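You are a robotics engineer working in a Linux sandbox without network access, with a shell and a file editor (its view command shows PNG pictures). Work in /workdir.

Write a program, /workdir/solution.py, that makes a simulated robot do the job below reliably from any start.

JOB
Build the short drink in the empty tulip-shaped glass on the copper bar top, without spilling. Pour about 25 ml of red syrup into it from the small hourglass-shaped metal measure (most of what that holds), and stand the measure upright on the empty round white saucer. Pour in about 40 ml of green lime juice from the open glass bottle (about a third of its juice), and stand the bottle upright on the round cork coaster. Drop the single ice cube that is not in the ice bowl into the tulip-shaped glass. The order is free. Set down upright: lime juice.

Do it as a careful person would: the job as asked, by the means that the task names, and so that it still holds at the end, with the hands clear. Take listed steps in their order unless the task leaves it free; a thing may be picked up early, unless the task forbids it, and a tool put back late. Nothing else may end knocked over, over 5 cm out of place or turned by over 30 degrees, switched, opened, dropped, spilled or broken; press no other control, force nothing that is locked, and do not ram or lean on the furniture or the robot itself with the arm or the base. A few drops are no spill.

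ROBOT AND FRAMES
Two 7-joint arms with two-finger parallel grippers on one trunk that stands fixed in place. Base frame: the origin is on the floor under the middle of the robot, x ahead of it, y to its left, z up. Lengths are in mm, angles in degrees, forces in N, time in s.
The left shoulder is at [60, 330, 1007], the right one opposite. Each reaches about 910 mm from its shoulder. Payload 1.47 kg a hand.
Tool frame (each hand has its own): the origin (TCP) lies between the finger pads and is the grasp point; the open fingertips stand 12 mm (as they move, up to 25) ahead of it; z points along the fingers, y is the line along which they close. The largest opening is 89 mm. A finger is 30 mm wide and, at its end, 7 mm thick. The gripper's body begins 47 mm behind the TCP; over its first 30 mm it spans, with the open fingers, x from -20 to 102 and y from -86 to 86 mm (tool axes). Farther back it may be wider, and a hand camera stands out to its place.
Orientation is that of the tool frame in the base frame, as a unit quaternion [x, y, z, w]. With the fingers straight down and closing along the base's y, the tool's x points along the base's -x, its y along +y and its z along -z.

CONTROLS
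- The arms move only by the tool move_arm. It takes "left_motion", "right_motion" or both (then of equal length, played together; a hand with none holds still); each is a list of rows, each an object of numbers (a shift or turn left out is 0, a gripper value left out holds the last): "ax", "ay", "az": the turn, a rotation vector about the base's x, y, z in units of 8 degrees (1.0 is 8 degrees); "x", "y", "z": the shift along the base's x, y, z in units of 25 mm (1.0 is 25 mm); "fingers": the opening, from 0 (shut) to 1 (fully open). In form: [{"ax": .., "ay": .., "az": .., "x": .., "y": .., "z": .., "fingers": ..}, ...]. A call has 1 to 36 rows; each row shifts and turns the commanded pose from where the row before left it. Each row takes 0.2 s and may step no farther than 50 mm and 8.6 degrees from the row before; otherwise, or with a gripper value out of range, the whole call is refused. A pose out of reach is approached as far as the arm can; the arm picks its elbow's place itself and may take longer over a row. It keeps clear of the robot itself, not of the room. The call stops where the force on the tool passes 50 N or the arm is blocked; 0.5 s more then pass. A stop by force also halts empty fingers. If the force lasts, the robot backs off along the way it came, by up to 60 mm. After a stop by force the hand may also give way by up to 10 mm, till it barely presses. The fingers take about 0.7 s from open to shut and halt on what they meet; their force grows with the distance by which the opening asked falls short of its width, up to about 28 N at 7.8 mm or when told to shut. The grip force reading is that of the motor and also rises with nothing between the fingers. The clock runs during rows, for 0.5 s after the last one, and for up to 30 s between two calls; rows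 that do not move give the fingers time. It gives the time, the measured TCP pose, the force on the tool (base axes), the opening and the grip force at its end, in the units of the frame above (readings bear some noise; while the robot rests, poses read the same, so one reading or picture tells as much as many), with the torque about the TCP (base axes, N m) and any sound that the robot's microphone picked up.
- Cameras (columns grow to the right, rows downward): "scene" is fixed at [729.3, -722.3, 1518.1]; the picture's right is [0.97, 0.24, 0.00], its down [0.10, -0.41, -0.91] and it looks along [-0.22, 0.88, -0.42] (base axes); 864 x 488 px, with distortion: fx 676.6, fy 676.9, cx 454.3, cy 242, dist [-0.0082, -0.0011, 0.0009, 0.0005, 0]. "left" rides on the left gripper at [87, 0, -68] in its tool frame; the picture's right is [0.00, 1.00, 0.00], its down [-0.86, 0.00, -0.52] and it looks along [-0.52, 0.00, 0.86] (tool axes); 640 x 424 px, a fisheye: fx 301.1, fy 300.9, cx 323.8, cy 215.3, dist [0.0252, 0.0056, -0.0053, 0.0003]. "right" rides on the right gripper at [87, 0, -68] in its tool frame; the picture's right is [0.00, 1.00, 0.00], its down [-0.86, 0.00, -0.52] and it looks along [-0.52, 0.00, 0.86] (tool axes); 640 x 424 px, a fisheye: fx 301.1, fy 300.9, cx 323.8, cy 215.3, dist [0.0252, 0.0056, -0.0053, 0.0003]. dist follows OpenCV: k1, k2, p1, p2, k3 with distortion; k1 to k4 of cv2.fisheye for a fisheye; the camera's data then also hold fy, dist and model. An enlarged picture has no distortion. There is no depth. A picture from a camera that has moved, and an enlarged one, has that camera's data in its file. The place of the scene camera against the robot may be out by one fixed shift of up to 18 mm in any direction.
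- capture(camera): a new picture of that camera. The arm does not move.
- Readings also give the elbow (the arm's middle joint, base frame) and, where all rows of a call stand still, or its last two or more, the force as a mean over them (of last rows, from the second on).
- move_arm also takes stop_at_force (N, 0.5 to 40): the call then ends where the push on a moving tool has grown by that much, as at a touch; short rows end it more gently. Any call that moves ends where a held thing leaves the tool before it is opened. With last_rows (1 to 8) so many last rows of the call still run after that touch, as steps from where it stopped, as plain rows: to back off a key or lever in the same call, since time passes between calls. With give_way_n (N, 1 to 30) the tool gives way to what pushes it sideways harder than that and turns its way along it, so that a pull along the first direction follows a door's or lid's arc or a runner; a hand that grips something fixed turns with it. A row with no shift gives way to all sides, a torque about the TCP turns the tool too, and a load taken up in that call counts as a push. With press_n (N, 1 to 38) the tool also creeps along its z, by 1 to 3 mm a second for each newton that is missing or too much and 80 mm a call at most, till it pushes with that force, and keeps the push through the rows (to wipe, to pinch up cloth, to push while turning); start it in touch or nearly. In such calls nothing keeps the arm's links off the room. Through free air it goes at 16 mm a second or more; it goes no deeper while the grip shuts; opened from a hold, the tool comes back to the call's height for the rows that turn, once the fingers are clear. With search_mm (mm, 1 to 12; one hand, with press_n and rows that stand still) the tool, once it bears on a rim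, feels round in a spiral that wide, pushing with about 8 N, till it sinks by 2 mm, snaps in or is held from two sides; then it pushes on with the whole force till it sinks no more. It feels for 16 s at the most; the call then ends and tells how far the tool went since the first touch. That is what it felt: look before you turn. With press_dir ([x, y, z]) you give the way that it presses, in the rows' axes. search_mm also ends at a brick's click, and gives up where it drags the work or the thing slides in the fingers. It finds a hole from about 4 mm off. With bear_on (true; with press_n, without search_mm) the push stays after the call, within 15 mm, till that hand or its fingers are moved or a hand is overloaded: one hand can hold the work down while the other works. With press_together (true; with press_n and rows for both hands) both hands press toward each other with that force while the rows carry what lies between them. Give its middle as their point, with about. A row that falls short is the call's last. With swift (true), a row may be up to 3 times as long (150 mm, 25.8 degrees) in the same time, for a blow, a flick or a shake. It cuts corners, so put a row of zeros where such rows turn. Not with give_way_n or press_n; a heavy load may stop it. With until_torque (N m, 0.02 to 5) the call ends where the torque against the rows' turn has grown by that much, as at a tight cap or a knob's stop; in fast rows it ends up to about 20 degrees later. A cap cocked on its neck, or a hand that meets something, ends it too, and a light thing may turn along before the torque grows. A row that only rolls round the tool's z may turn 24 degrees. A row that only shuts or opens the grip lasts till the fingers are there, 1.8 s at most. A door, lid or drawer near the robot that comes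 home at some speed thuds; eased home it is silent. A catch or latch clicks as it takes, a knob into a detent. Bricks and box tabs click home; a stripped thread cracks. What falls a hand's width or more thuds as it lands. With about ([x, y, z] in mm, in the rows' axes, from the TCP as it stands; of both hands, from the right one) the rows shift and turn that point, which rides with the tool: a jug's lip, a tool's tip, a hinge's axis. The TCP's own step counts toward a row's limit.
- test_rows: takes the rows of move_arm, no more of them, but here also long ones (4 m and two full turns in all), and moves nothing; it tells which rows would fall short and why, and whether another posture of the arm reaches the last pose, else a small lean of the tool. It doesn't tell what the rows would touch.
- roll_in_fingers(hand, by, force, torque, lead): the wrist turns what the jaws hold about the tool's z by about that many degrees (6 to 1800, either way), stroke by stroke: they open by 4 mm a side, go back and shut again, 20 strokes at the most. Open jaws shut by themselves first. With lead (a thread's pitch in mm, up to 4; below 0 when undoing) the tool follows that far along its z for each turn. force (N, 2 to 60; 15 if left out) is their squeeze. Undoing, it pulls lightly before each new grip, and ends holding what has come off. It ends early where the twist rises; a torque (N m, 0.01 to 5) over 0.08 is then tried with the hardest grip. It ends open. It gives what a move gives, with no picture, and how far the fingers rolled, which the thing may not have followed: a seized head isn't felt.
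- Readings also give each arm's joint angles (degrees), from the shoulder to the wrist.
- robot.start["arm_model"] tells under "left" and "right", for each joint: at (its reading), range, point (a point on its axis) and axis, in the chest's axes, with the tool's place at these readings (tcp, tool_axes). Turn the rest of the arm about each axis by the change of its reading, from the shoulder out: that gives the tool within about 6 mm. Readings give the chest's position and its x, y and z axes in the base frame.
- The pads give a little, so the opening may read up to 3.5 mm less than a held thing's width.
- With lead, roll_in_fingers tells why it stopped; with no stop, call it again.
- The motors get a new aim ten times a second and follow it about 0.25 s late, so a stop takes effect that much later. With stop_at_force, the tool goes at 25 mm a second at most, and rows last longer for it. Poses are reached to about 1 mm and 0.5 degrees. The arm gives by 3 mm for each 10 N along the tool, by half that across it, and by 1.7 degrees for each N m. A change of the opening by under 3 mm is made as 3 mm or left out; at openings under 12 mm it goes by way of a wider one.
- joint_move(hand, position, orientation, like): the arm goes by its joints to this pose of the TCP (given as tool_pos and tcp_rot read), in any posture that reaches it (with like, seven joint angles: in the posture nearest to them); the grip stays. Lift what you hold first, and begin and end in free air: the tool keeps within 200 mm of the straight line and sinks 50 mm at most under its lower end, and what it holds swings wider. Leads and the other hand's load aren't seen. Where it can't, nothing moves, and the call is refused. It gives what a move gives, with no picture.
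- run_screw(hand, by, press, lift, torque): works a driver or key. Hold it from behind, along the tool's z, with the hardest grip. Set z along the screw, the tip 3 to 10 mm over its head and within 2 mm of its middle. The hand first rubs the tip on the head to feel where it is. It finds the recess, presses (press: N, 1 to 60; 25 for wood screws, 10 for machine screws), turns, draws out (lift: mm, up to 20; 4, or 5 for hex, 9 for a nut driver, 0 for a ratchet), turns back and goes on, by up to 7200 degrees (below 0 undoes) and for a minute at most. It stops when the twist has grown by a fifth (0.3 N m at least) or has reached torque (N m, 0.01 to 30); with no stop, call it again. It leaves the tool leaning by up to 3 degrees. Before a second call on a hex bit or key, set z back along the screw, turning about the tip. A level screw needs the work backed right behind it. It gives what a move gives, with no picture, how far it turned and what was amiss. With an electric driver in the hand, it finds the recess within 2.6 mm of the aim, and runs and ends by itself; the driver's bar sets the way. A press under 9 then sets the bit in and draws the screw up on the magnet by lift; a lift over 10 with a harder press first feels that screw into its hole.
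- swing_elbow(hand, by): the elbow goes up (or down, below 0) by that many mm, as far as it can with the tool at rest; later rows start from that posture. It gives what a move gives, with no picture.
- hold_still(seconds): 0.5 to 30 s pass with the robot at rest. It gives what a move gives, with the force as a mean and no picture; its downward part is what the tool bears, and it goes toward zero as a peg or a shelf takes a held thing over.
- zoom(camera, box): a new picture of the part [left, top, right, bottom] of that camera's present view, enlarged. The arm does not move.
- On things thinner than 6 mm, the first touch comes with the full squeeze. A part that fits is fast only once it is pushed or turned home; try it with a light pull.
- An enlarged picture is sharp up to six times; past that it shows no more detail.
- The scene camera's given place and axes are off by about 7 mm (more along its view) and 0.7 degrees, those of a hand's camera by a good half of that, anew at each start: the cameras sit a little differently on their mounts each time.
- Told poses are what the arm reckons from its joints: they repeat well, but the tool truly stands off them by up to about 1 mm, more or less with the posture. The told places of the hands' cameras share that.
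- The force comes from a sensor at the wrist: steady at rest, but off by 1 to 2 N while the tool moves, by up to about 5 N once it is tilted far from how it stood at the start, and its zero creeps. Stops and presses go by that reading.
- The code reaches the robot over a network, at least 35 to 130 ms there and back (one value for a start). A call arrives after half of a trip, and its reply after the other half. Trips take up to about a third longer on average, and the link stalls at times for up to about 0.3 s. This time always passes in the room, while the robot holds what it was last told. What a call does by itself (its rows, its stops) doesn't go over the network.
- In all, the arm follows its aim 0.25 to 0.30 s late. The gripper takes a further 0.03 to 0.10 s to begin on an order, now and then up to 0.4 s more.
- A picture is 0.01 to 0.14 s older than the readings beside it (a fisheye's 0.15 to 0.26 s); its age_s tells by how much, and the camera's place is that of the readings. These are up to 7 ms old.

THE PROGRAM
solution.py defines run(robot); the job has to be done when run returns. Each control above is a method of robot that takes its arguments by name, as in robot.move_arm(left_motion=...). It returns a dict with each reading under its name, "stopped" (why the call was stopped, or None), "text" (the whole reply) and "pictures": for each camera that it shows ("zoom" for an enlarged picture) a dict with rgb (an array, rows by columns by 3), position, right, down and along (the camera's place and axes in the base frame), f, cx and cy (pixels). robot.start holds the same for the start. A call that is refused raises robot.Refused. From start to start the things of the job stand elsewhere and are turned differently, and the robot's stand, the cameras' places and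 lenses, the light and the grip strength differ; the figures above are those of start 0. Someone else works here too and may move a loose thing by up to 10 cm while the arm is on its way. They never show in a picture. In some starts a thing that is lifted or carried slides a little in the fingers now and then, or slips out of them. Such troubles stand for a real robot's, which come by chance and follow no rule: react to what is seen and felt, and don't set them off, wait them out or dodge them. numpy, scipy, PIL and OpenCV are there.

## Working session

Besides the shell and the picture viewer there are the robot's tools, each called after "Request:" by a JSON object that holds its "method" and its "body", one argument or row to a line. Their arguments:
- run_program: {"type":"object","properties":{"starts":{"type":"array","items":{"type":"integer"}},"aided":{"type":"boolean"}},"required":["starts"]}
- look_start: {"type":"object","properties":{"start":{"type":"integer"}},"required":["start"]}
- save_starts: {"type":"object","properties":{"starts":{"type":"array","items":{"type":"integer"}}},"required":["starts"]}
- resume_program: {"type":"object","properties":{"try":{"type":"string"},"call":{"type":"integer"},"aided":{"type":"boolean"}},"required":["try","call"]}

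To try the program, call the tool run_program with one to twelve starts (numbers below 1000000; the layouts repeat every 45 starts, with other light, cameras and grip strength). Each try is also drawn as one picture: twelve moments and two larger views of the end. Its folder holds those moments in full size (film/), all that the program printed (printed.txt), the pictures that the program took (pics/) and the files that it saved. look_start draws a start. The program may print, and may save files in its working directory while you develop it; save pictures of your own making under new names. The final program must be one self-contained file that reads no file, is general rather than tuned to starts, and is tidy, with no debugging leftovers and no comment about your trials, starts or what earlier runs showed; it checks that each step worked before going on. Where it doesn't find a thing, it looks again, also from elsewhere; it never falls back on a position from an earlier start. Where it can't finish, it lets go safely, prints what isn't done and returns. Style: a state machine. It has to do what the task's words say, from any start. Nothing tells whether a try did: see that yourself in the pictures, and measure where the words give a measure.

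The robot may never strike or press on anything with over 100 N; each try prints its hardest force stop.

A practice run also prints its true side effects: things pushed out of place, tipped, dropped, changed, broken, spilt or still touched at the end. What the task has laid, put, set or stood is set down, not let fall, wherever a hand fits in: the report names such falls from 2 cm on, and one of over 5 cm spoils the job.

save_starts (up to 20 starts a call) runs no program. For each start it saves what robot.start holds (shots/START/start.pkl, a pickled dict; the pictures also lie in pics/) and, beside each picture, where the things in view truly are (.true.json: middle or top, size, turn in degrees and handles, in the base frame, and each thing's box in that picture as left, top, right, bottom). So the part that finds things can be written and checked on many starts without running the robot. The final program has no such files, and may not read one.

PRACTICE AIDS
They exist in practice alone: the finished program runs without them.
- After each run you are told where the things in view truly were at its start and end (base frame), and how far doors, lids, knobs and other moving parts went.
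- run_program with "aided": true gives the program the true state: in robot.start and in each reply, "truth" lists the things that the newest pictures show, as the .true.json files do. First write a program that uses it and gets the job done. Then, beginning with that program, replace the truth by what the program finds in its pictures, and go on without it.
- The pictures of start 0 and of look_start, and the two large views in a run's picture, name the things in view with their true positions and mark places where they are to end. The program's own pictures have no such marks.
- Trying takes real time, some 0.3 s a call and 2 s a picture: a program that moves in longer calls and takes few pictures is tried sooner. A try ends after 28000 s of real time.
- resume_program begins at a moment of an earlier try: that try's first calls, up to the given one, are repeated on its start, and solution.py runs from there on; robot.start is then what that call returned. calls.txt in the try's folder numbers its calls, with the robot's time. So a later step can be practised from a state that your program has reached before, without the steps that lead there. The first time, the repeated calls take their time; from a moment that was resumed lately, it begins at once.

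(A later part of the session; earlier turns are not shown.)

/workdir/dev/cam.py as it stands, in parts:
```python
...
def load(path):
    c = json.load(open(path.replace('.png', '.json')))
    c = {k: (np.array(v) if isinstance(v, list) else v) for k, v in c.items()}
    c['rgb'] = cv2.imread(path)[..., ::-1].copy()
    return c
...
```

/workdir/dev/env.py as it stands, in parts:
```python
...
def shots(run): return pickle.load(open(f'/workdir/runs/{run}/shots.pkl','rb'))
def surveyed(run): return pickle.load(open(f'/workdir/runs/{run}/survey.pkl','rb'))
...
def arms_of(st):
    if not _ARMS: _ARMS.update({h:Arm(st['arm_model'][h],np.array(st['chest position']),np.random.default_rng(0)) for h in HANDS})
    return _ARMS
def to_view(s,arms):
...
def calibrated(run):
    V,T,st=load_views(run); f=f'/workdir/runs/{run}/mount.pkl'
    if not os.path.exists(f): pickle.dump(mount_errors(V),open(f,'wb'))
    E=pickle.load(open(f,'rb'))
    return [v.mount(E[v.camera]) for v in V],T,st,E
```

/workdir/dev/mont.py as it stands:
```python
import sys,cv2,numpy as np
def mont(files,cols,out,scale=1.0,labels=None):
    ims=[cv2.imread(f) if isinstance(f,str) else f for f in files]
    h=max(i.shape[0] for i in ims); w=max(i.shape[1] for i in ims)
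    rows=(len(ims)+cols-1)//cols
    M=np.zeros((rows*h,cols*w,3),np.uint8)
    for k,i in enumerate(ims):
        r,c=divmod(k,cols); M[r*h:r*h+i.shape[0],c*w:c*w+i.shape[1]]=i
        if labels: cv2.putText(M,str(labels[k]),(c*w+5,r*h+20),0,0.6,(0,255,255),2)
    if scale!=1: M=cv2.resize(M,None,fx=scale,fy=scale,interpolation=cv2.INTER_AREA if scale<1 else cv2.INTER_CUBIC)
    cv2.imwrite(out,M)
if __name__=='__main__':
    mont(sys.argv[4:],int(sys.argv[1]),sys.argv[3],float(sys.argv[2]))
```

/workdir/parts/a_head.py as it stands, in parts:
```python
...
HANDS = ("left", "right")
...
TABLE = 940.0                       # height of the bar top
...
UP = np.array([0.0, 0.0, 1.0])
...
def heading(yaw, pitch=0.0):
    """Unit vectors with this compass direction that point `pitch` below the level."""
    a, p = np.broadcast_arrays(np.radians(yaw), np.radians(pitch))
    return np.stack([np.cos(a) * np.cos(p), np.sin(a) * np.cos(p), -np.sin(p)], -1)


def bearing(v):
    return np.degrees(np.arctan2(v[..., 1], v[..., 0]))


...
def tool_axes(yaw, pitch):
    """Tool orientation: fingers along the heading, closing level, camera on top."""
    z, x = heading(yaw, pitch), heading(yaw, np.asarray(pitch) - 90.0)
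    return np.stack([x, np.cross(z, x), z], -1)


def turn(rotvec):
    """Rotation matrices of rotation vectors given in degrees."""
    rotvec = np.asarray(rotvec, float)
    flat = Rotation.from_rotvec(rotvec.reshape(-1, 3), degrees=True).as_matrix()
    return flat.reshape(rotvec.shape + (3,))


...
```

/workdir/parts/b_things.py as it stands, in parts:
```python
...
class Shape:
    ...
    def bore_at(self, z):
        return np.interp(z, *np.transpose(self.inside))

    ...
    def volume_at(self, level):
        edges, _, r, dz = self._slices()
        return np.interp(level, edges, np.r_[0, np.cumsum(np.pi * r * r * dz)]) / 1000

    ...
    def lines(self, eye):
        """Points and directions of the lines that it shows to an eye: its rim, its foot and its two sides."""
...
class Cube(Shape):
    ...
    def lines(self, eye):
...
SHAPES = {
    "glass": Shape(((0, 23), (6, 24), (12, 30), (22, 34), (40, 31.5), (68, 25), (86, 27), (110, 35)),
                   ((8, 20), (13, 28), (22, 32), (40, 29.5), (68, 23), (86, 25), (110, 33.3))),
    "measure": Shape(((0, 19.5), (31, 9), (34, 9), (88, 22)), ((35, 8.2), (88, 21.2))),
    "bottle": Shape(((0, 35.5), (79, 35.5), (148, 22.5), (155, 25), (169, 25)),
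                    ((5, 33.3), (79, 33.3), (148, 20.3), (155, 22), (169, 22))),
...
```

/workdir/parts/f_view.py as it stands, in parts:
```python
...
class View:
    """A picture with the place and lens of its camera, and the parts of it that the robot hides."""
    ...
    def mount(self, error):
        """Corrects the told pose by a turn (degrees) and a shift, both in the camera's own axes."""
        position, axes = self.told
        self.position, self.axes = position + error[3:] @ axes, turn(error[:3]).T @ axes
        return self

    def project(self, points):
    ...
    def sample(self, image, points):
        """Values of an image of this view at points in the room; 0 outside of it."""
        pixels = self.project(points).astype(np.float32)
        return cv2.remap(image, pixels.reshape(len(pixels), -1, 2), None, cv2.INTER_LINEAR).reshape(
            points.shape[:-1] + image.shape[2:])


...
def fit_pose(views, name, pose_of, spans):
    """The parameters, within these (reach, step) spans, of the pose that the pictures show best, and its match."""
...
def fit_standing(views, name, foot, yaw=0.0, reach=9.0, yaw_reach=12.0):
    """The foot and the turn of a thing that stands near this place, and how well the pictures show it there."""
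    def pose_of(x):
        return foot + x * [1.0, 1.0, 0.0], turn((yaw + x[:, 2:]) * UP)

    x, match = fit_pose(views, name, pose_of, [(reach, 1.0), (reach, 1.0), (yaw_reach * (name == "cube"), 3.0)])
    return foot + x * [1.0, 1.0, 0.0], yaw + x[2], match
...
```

View /workdir/view/a.png

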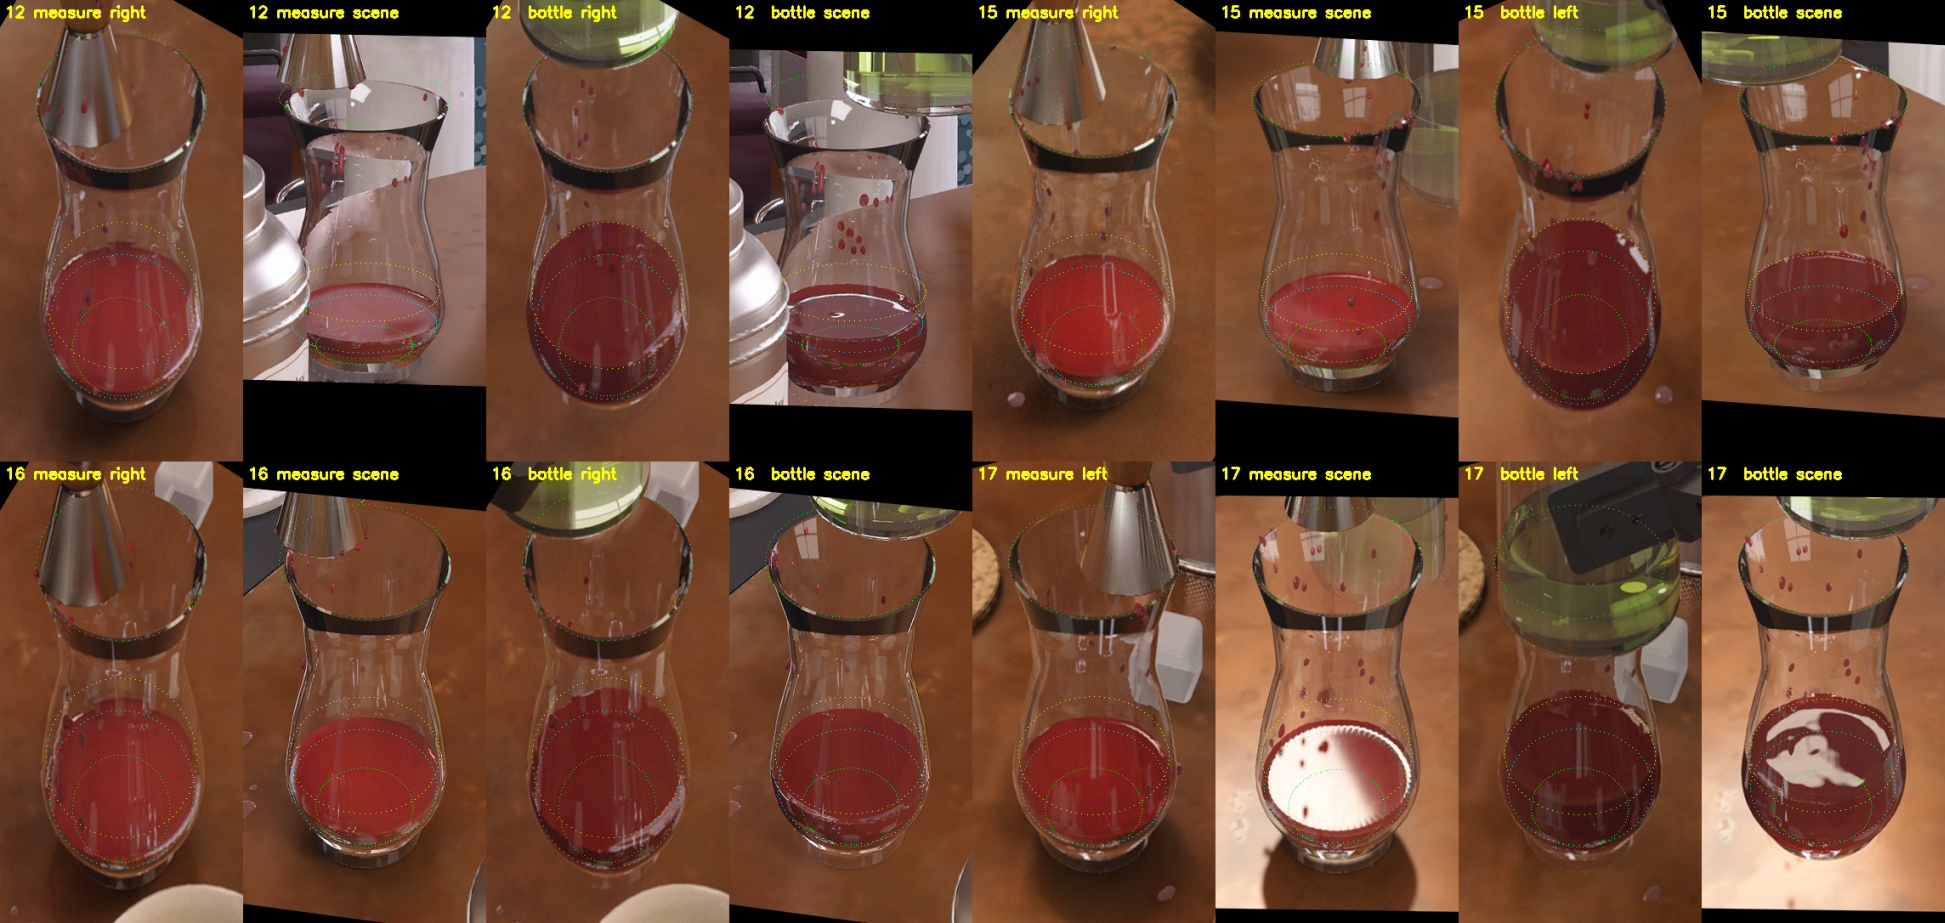

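```bash
cd /workdir; export OMP_NUM_THREADS=1 OPENBLAS_NUM_THREADS=1; cat > /tmp/a.py <<'E'
exec(open('/workdir/dev/env.py').read())
G=SHAPES['glass']
def profile(view,foot):
    z=np.arange(0.0,55.0,0.1)
    arc=heading(bearing(foot-view.position)+np.linspace(-35,35,41))
    logs=view.sample(view.logs,foot+z[:,None,None]*UP+G.bore_at(np.maximum(z,17))[:,None,None]*arc)
    return z,np.median(logs@[1,-2,1],1)
im=np.full((1000,1200,3),255,np.uint8)
for k,n in enumerate((12,14,15,16,17)):
    S=shots(f'031_start{n}'); E=pickle.load(open(f'runs/031_start{n}/mount.pkl','rb')); F={}
    for s in S:
        if s['tag'].startswith('glass ') or (s['tag'] in('after bottle','after measure') and s['hand']=='scene'):
            v=View(s,'zoom',np.zeros((0,4)))
            if s['hand'] in HANDS: v.mount(E[s['hand']])
            foot=np.r_[s['truth']['glass']['centre'][:2],TABLE]
            f,_,m=fit_standing([v],'glass',foot,reach=25 if s['hand']=='scene' else 8)
            z,red=profile(v,f); fall=-ndimage.gaussian_filter1d(red,5,order=1); i=fall.argmax()
            z,red2=profile(v,foot); j=ndimage.gaussian_filter1d(red2,5,order=1).argmin()
            print(n,s['tag'],s['hand'],(f-foot)[:2],'m %.2f level %.1f vol %.1f  (true foot: %.1f) contrast %.2f  bg %.2f'%(m,z[i],G.volume_at(z[i]),z[j],red[max(i-15,0)]-red[min(i+15,549)],red[-100:].mean()))
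            col=(0,0,255) if 'measure' in s['tag'] else (0,160,0)
            cv2.polylines(im,[np.c_[z*10+600*(s['hand']=='scene'),k*200+170-red*90].astype(np.int32)],False,col)
cv2.imwrite('view/a.png',im)
E
python3 /tmp/a.py
```

```text
12 glass before measure right [ 0.1 -3.5] m 0.37 level 49.3 vol 111.7  (true foot: 45.1) contrast -0.00  bg 0.14
12 glass after measure right [ 0.2 -3.1] m 0.38 level 20.0 vol 28.4  (true foot: 18.1) contrast 0.54  bg 0.17
12 after measure scene [ 25.  -13.1] m 0.16 level 21.5 vol 33.0  (true foot: 11.4) contrast 0.44  bg 0.17
12 glass before bottle right [ 0.2 -3.5] m 0.37 level 20.0 vol 28.4  (true foot: 17.9) contrast 0.60  bg 0.15
12 glass after bottle right [ 0.2 -3.5] m 0.34 level 30.7 vol 61.6  (true foot: 27.5) contrast 0.63  bg 0.16
12 after bottle scene [7.1 2.2] m 0.13 level 21.2 vol 32.1  (true foot: 19.6) contrast 0.61  bg 0.16
14 glass before measure right [-0.8 -4.1] m 0.33 level 15.2 vol 14.7  (true foot: 11.9) contrast 0.02  bg 0.08
14 glass after measure right [-0.8 -3.9] m 0.33 level 21.0 vol 31.4  (true foot: 18.6) contrast 0.62  bg 0.10
14 after measure scene [  5.2 -23.2] m 0.33 level 21.4 vol 32.7  (true foot: 26.1) contrast 0.17  bg 0.15
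14 glass before bottle right [-0.8 -3.9] m 0.36 level 20.9 vol 31.1  (true foot: 18.6) contrast 0.62  bg 0.07
14 glass after bottle right [-0.8 -3.9] m 0.31 level 33.0 vol 68.3  (true foot: 29.7) contrast 0.51  bg 0.08
14 after bottle scene [  4.8 -23.6] m 0.27 level 32.0 vol 65.4  (true foot: 6.7) contrast 0.72  bg 0.11
15 glass before measure right [-0.3 -2.8] m 0.30 level 17.5 vol 21.0  (true foot: 9.8) contrast 0.02  bg 0.02
15 glass after measure right [-0.4 -3. ] m 0.32 level 21.0 vol 31.4  (true foot: 19.3) contrast 0.70  bg 0.02
15 after measure scene [-3.6 17.9] m 0.30 level 22.0 vol 34.6  (true foot: 15.0) contrast 0.51  bg 0.08
15 glass before bottle left [-0.3 -1.4] m 0.36 level 20.5 vol 29.9  (true foot: 21.1) contrast 0.86  bg 0.14
15 glass after bottle left [-0.3 -1.1] m 0.31 level 29.8 vol 58.9  (true foot: 30.5) contrast 0.78  bg 0.15
15 after bottle scene [-3.6 17.7] m 0.36 level 31.0 vol 62.5  (true foot: 22.6) contrast 0.52  bg 0.07
16 glass before measure right [-0.2 -1.6] m 0.31 level 37.2 vol 80.4  (true foot: 49.8) contrast 0.03  bg 0.15
16 glass after measure right [-0.1 -1.6] m 0.31 level 20.9 vol 31.1  (true foot: 19.7) contrast 0.41  bg 0.15
16 after measure scene [1.8 5.6] m 0.31 level 21.2 vol 32.1  (true foot: 22.9) contrast 0.69  bg 0.11
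16 glass before bottle right [-0.2 -2. ] m 0.31 level 21.0 vol 31.4  (true foot: 19.6) contrast 0.41  bg 0.15
16 glass after bottle right [-0.  -2.1] m 0.27 level 25.5 vol 45.7  (true foot: 23.0) contrast 0.39  bg 0.15
16 after bottle scene [2.3 6.1] m 0.28 level 24.8 vol 43.5  (true foot: 27.6) contrast 0.70  bg 0.10
17 glass before measure left [-1.8 -3.9] m 0.33 level 19.8 vol 27.8  (true foot: 18.5) contrast 0.01  bg 0.10
17 glass after measure left [-1.9 -4.1] m 0.34 level 21.2 vol 32.1  (true foot: 22.0) contrast 0.79  bg 0.12
17 after measure scene [ -5.3 -11. ] m 0.37 level 21.0 vol 31.4  (true foot: 17.1) contrast 0.60  bg 0.10
17 glass before bottle left [-1.  -4.8] m 0.23 level 20.5 vol 29.9  (true foot: 22.0) contrast 0.84  bg 0.06
17 glass after bottle left [-2.2 -4.3] m 0.18 level 33.2 vol 68.9  (true foot: 34.8) contrast 0.59  bg 0.05
17 after bottle scene [ -5.3 -10.8] m 0.40 level 31.6 vol 64.2  (true foot: 25.8) contrast 0.72  bg 0.05
```

View /workdir/view/a.png

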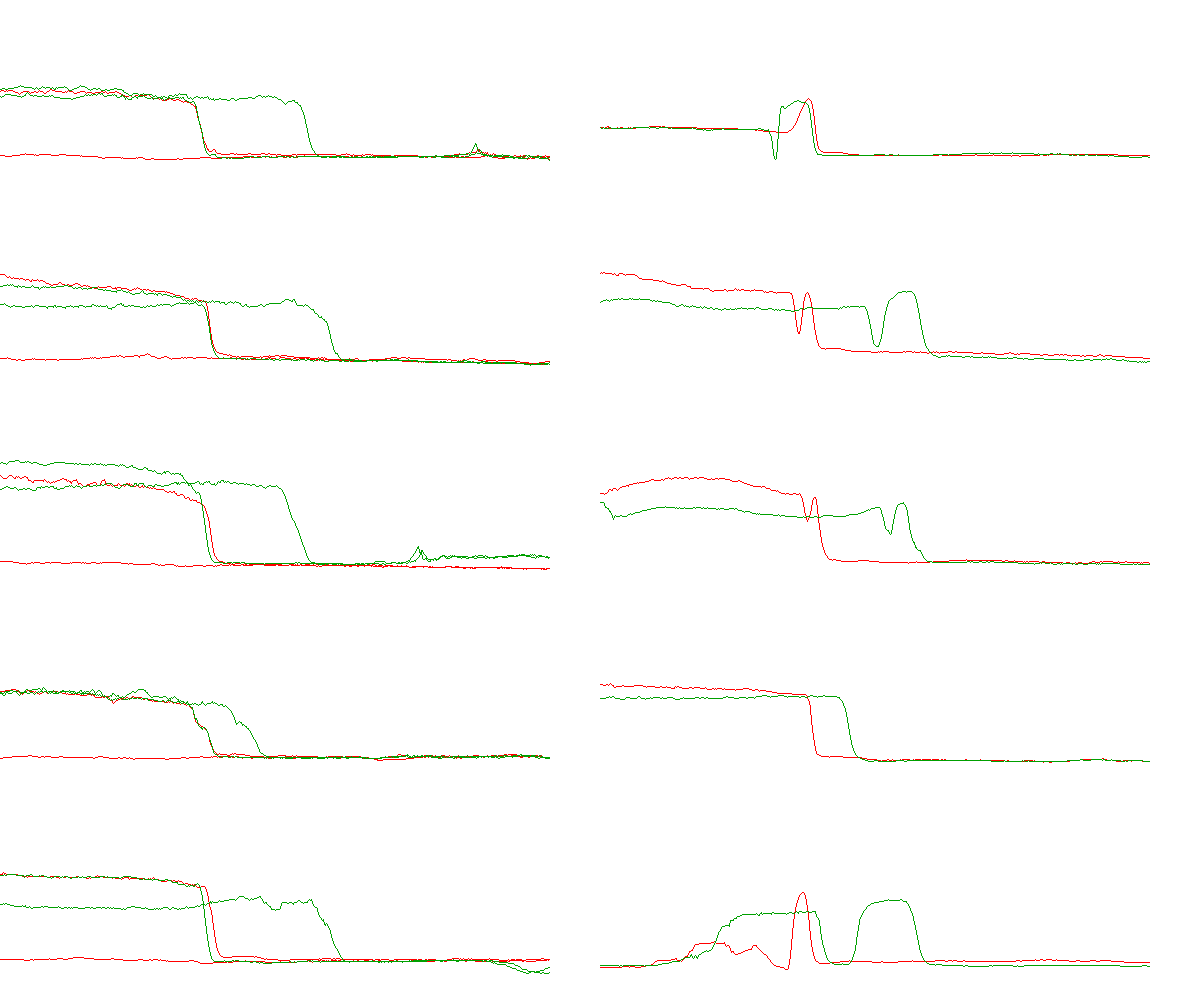

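```bash
cd /workdir; export OMP_NUM_THREADS=1 OPENBLAS_NUM_THREADS=1; cat > /tmp/a.py <<'E'
exec(open('/workdir/dev/env.py').read())
import os
def fit_held(view,name,pose,foot,pitch):
    place,rot=pose
    upright=rot@tool_axes(0.0,pitch).T; grip=-(tool_axes(0.0,pitch)@foot)[2]
    def pose_of(x):
        rots=upright@turn(x[:,2:]*[0,1.,0])
        return place+rot@foot+grip*upright[:,2]+(x[:,:1]*[1,0,0]+(x[:,1:2]-7)*UP)@upright.T-grip*rots[:,:,2],rots
    x,m=fit_pose([view],name,pose_of,[(7,1.),(12,1.),(10,2.)])
    return x-[0,7,0],m,grip
for run in sys.argv[1:]:
    S=shots(run); st=surveyed(run)[2]; arms=arms_of(st); E=calibrated(run)[3]
    for s in S:
        v=s['tag'].split()[-1]
        if 'foot' in s and v in('measure','bottle'):
            view=to_view(s,arms).mount(E[s['hand']]); t=time.time()
            x,m,grip=fit_held(view,v,s['pose'],s['foot'],s['pitch'])
            p,R=s['pose']; U=R@tool_axes(0.0,s['pitch']).T
            tr=U.T@(np.array(s['truth'][v]['centre'])-p-R@s['foot'])-SHAPES[v].height/2*UP
            est=x[0]+np.sin(np.radians(x[2]))*(SHAPES[v].height/2-grip)
            print(run[4:],'%-20s'%s['tag'],'fit',x,'m %.2f'%m,'centre',np.array([est,x[1]]),'true',tr,s['truth'][v]['tilt'],'p%.0f'%s['pitch'])
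E
python3 /tmp/a.py 031_start13 031_start14 031_start15 031_start16 031_start17 019_start3 019_start4 019_start5
```

```text
start13 closed measure       fit [ 3.3 -4.1 10. ] m 0.38 centre [-4.7 -4.1] true [ 0.8 -0.4 -0.8] 0 p38
start13 lifted measure       fit [ 3.3 -4.8 10. ] m 0.37 centre [-4.6 -4.8] true [ 0.7  0.  -0.8] 0 p38
start13 carry pour measure   fit [  1.1  -2.2 -10. ] m 0.34 centre [ 9.  -2.2] true [ 0.3  0.5 -0.2] 1 p38
start13 carry stand measure  fit [ 2.1 -5.9  1.2] m 0.52 centre [ 1.1 -5.9] true [ 1.2  0.7 -0.8] 0 p38
start13 closed bottle        fit [2.3 0.  1.6] m 0.13 centre [2.8 0. ] true [ 1.  -0.4  0.5] 0 p20
start13 lifted bottle        fit [  2.  -13.    0.2] m 0.25 centre [  2.1 -13. ] true [  1.   -0.5 -13.6] 0 p20
start14 closed measure       fit [ 1.9 -3.8 10. ] m 0.41 centre [-5.8 -3.8] true [-0.7 -0.7 -0.5] 0 p40
start14 lifted measure       fit [ 2.1 -3.4 10. ] m 0.41 centre [-5.6 -3.4] true [-0.6 -0.5 -0.2] 0 p40
start14 carry pour measure   fit [-0.2 -4.3 10. ] m 0.30 centre [-7.9 -4.3] true [-1.3 -1.5 -1.5] 2 p40
start14 carry stand measure  fit [-1.6 -9.1 -2.1] m 0.33 centre [ 0.  -9.1] true [-0.9 -4.2 -2.3] 6 p40
start14 closed bottle        fit [ 6.1  4.  -7.9] m 0.25 centre [3. 4.] true [ 0.9 -0.2  1.1] 0 p17
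start14 lifted bottle        fit [  4.1 -14.1  -7.3] m 0.28 centre [  1.2 -14.1] true [ 0.9 -0.6  0.9] 0 p17
start14 carry pour bottle    fit [ 7.   2.  -8.2] m 0.23 centre [3.7 2. ] true [ 1.2 -0.   1.3] 1 p17
start14 carry stand bottle   fit [ 4.8 -7.9 -7.5] m 0.29 centre [ 1.8 -7.9] true [ 1.4 -0.3 -4. ] 1 p17
start15 closed measure       fit [-0.  -7.2  1.8] m 0.34 centre [-1.4 -7.2] true [ 0.5  0.4 -0.4] 0 p51
start15 lifted measure       fit [-0.2 -7.5  1.9] m 0.32 centre [-1.7 -7.5] true [ 0.1  0.5 -0.9] 0 p51
start15 carry pour measure   fit [-0.9 -4.5 -3.6] m 0.31 centre [ 1.9 -4.5] true [ 0.6  1.  -0.6] 1 p51
start15 carry stand measure  fit [-0.2 -9.6  6.9] m 0.42 centre [-5.6 -9.6] true [ 2.1  0.2 -0.7] 2 p51
start15 closed bottle        fit [  7.    1.8 -10. ] m 0.29 centre [1.9 1.8] true [0.2 0.2 0.4] 0 p13
start15 lifted bottle        fit [  4.3 -16.   -8.2] m 0.41 centre [  0.2 -16. ] true [-0.1 -0.1  0.2] 0 p13
start15 carry pour bottle    fit [ 4.  -4.9 -1.9] m 0.40 centre [ 3.  -4.9] true [ 0.9 -0.2  0.3] 1 p13
start15 carry stand bottle   fit [  7.   -6.9 -10. ] m 0.39 centre [ 1.9 -6.9] true [0.7 0.7 0.4] 1 p13
start16 closed measure       fit [ 1.3 -6.8  3.1] m 0.38 centre [-1.  -6.8] true [ 0.  -0.6  0.4] 0 p32
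start16 lifted measure       fit [ 1.2 -7.3  3.3] m 0.36 centre [-1.3 -7.3] true [ 0.  -0.4  0.2] 0 p32
start16 carry pour measure   fit [ 1.7 -9.6  2.6] m 0.35 centre [-0.2 -9.6] true [-0.5  0.3  0.7] 0 p32
start16 carry stand measure  fit [ 1.  -9.1 -5.7] m 0.56 centre [ 5.3 -9.1] true [0.2 0.3 2.2] 2 p32
start16 closed bottle        fit [ 6.  -0.   0.3] m 0.22 centre [ 6.2 -0. ] true [-0.1 -0.8  0.8] 0 p15
start16 lifted bottle        fit [ 6.2 -1.   0.1] m 0.28 centre [ 6.2 -1. ] true [ 0.5 -0.8  0. ] 0 p15
start16 carry pour bottle    fit [5.6 2.3 1.7] m 0.21 centre [6.3 2.3] true [ 1.3 -0.8  1. ] 1 p15
start16 carry stand bottle   fit [ 7.  -4.8  0.5] m 0.22 centre [ 7.2 -4.8] true [2.1 1.  4.3] 1 p15
start17 closed measure       fit [-1.8 -1.7  5.4] m 0.29 centre [-5.5 -1.7] true [ 0.2  0.2 -0.4] 0 p14
start17 lifted measure       fit [-2.6 -0.5  5.5] m 0.28 centre [-6.4 -0.5] true [ 0.7 -0.3  0.3] 0 p14
start17 carry pour measure   fit [ 2.2 -9.6 -7.7] m 0.28 centre [ 7.5 -9.6] true [-0.2  0.3 -0.4] 0 p14
start17 carry stand measure  fit [-0.9 -4.9 -5.7] m 0.32 centre [ 3.  -4.9] true [ 0.1 -0.4 -0.1] 1 p14
start17 closed bottle        fit [ 7.  2. -6.] m 0.33 centre [4. 2.] true [0.4 0.  0.5] 0 p19
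start17 lifted bottle        fit [ 7.   5.  -4.2] m 0.34 centre [4.9 5. ] true [0.3 0.2 0.3] 0 p19
start17 carry pour bottle    fit [  7.   -3.2 -10. ] m 0.29 centre [ 2.1 -3.2] true [ 0.8  0.4 -0.1] 1 p19
start17 carry stand bottle   fit [-1.2 -0.1  3.8] m 0.43 centre [ 0.7 -0.1] true [-1.4  0.5 -2.4] 1 p19
start3 closed bottle        fit [  7.    4.1 -10. ] m 0.30 centre [3.3 4.1] true [ 0.2 -0.3  0.9] 0 p12
start3 closed measure       fit [ 7.  -4.1 -8.4] m 0.48 centre [ 6.3 -4.1] true [0.1 0.3 0.7] 0 p25
start4 closed measure       fit [ 0.9 -9.8 10. ] m 0.46 centre [ 1.3 -9.8] true [ 0.1 -1.7 -0.3] 0 p40
start5 closed measure       fit [ 5.2 -0.7  0.4] m 0.40 centre [ 5.2 -0.7] true [ 0.9 -0.1 -0. ] 0 p27
start5 closed bottle        fit [ 4.1 -4.8 -6. ] m 0.19 centre [ 1.3 -4.8] true [ 0.8 -0.1  0.6] 0 p12
```

```bash
cd /workdir; export OMP_NUM_THREADS=1 OPENBLAS_NUM_THREADS=1; cat > /tmp/a.py <<'E'
exec(open('/workdir/dev/env.py').read())
ims=[];lab=[]
for run,v in (('031_start14','measure'),('031_start15','measure'),('031_start14','bottle'),('031_start15','bottle'),('031_start16','bottle')):
    S=shots(run); st=surveyed(run)[2]; arms=arms_of(st); E=calibrated(run)[3]
    for s in S:
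        if 'foot' in s and v==s['tag'].split()[-1]:
            view=to_view(s,arms).mount(E[s['hand']])
            p,R=s['pose']; U=R@tool_axes(0.0,s['pitch']).T; foot=p+R@s['foot']
            pts,_=SHAPES[v].lines((view.position-foot)@U)
            im=(s['rgb']*(0.6+0.4*view.clear[...,None])).astype(np.uint8)
            for u in view.project(foot+pts@U.T): cv2.circle(im,tuple(u.round().astype(int)),1,(0,255,0),-1)
            ims.append(im[:,90:550,::-1]); lab.append(run[9:]+s['tag'])
mont(ims,4,'view/a.png',labels=lab,scale=0.9)
E
python3 /tmp/a.py
```

```text
(no output)
```

View /workdir/view/a.png

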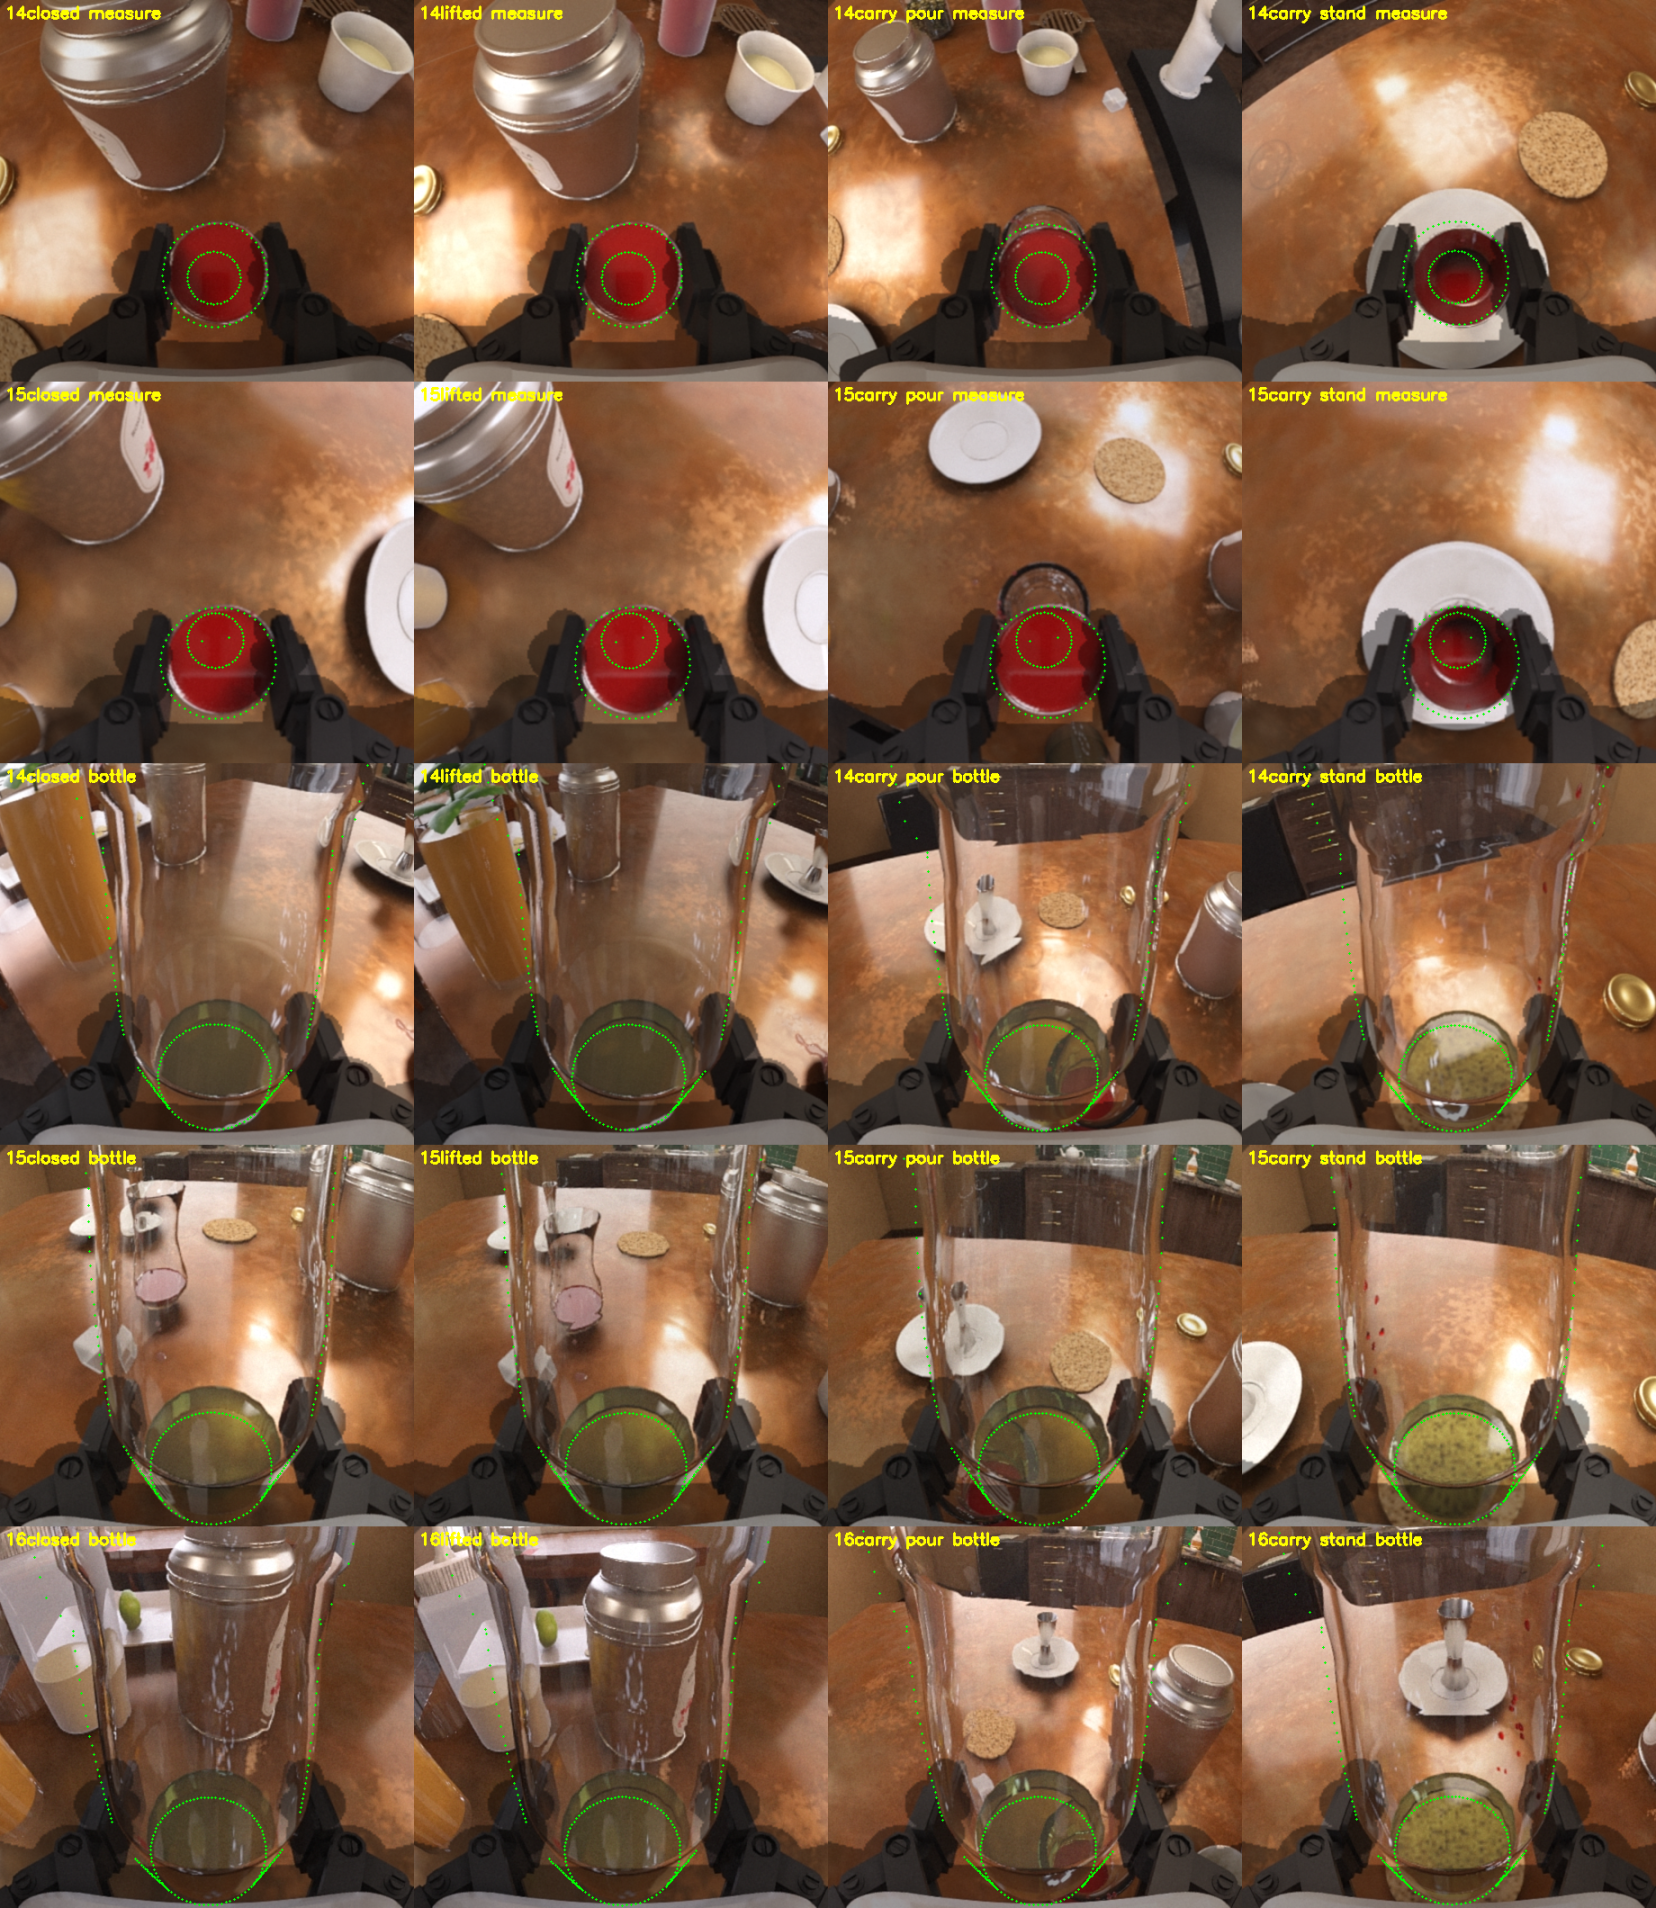

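```bash
cd /workdir; export OMP_NUM_THREADS=1 OPENBLAS_NUM_THREADS=1; cat > /tmp/a.py <<'E'
exec(open('/workdir/dev/env.py').read())
import os
def held_pose(pose,foot,pitch,x):
    place,rot=pose
    upright=rot@tool_axes(0.0,pitch).T; grip=-(tool_axes(0.0,pitch)@foot)[2]
    rots=upright@turn(x[:,3:]*[0,1.,0])
    return place+rot@foot+grip*upright[:,2]+(x[:,:3]-6*UP)@upright.T-grip*rots[:,:,2],rots
ims=[];lab=[]
for run in sys.argv[1:]:
    S=shots(run); st=surveyed(run)[2]; arms=arms_of(st); E=calibrated(run)[3]; last=None
    for s in S:
        v=s['tag'].split()[-1]
        if 'foot' in s: last=s
        if s['tag'].startswith(('watch stand','watch pour')) and s['hand'] in HANDS and v!='cube' and s['tag']!='watch pour bottle':
            view=to_view(s,arms).mount(E[s['hand']]); t=time.time()
            po=lambda x:held_pose(last['pose'],last['foot'],last['pitch'],x)
            x,m=fit_pose([view],v,po,[(6,1.5),(4.5,1.5),(12,1.5),(10,2.)])
            p,R=last['pose']; U=R@tool_axes(0.0,last['pitch']).T; c0=p+R@last['foot']+SHAPES[v].height/2*U[:,2]
            tr=U.T@(np.array(s['truth'][v]['centre'])-c0)
            f,Rr=po(x[None]); est=U.T@(f[0]+Rr[0][:,2]*SHAPES[v].height/2-c0)
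            print(run[4:],'%-20s'%s['tag'],'fit',x-[0,0,6,0],'m %.2f'%m,'centre',est,'true',tr,s['truth'][v]['tilt'],'%.1fs'%(time.time()-t))
            pts,_=SHAPES[v].lines((view.position-f[0])@Rr[0])
            im=(s['rgb']*(0.6+0.4*view.clear[...,None])).astype(np.uint8)
            for u in view.project(f[0]+pts@Rr[0].T): cv2.circle(im,tuple(u.round().astype(int)),1,(0,255,0),-1)
            ims.append(cv2.resize(im[...,::-1],(480,480),interpolation=cv2.INTER_AREA)); lab.append(run[9:]+s['tag'])
mont(ims[:12],4,'view/a.png',labels=lab)
E
python3 /tmp/a.py 031_start14 031_start15 031_start16 031_start17 031_start12 029_start6 029_start8
```

```text
start14 watch pour measure   fit [-3.8 -2.7 -4.9 -4.3] m 0.26 centre [-0.5 -2.7 -4.8] true [-0.4 -1.3 -1.5] 2 0.2s
start14 watch stand measure  fit [-1.6 -4.5 -4.6 -2.1] m 0.25 centre [ 0.  -4.5 -4.6] true [-0.9 -4.2 -2.3] 6 0.2s
start14 watch stand bottle   fit [ 4.2  4.5 -7.6 -0.9] m 0.40 centre [ 3.8  4.5 -7.6] true [ 1.4 -0.3 -4. ] 1 0.4s
start15 watch pour measure   fit [ 2.8 -1.3 -0.3  2.4] m 0.33 centre [ 0.9 -1.3 -0.2] true [ 0.6  1.  -0.6] 1 0.1s
start15 watch stand measure  fit [ 6.   1.4 -3.5  0.4] m 0.27 centre [ 5.7  1.4 -3.5] true [ 2.1  0.2 -0.7] 2 0.1s
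start15 watch stand bottle   fit [ 1.4 -4.5 -1.6 -0. ] m 0.49 centre [ 1.4 -4.5 -1.6] true [0.7 0.7 0.4] 1 0.2s
start16 watch pour measure   fit [ 4.3  4.5 -7.4  0.4] m 0.26 centre [ 4.   4.5 -7.4] true [-0.5  0.3  0.7] 0 0.1s
start16 watch stand measure  fit [ 6.   2.5 -3.6 -2. ] m 0.28 centre [ 7.5  2.5 -3.6] true [0.2 0.3 2.2] 2 0.1s
start16 watch stand bottle   fit [ 4.5  4.5  3.6 -0.5] m 0.40 centre [4.3 4.5 3.6] true [2.1 1.  4.3] 1 0.4s
start17 watch pour measure   fit [-3.3 -4.5 -0.1 -1.8] m 0.26 centre [-2.1 -4.5 -0.1] true [ 0.8  0.1 -0.4] 0 0.1s
start17 watch stand measure  fit [-1.3 -3.2  0.1 -0.4] m 0.44 centre [-1.1 -3.2  0.1] true [ 0.1 -0.4 -0.1] 1 0.1s
start17 watch stand bottle   fit [-5.2 -4.5 -1.2  1.1] m 0.36 centre [-4.6 -4.5 -1.2] true [-1.4  0.5 -2.4] 1 0.3s
start12 watch pour measure   fit [ 3.4 -0.5 -3.2  1.9] m 0.30 centre [ 1.8 -0.5 -3.2] true [ 0.1  0.2 -0.1] 0 0.1s
start12 watch stand measure  fit [ 0.1 -4.5  0.3  1.9] m 0.31 centre [-1.5 -4.5  0.3] true [ 0.2 -0.4 -0.3] 0 0.1s
start12 watch stand bottle   fit [ 2.4  4.5 -4.6 -0. ] m 0.30 centre [ 2.4  4.5 -4.6] true [-0.3  0.3 -0.8] 0 0.3s
start6 watch pour measure   fit [ 0.4  2.7 -5.9 -0.5] m 0.26 centre [ 0.8  2.7 -5.9] true [-0.3 -0.5 -0.2] 0 0.1s
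start6 watch stand measure  fit [ 3.3  3.1 -4.3  1.4] m 0.32 centre [ 2.2  3.1 -4.3] true [-0.7  0.6 -0.4] 0 0.2s
start8 watch pour measure   fit [ 1.7 -1.7 -0.1 -0.1] m 0.31 centre [ 1.8 -1.7 -0.1] true [ 1.  -0.1  0.2] 0 0.2s
start8 watch stand measure  fit [ 6.   4.5 -4.4  1.7] m 0.31 centre [ 4.6  4.5 -4.3] true [0.2 0.6 0.4] 0 0.2s
```

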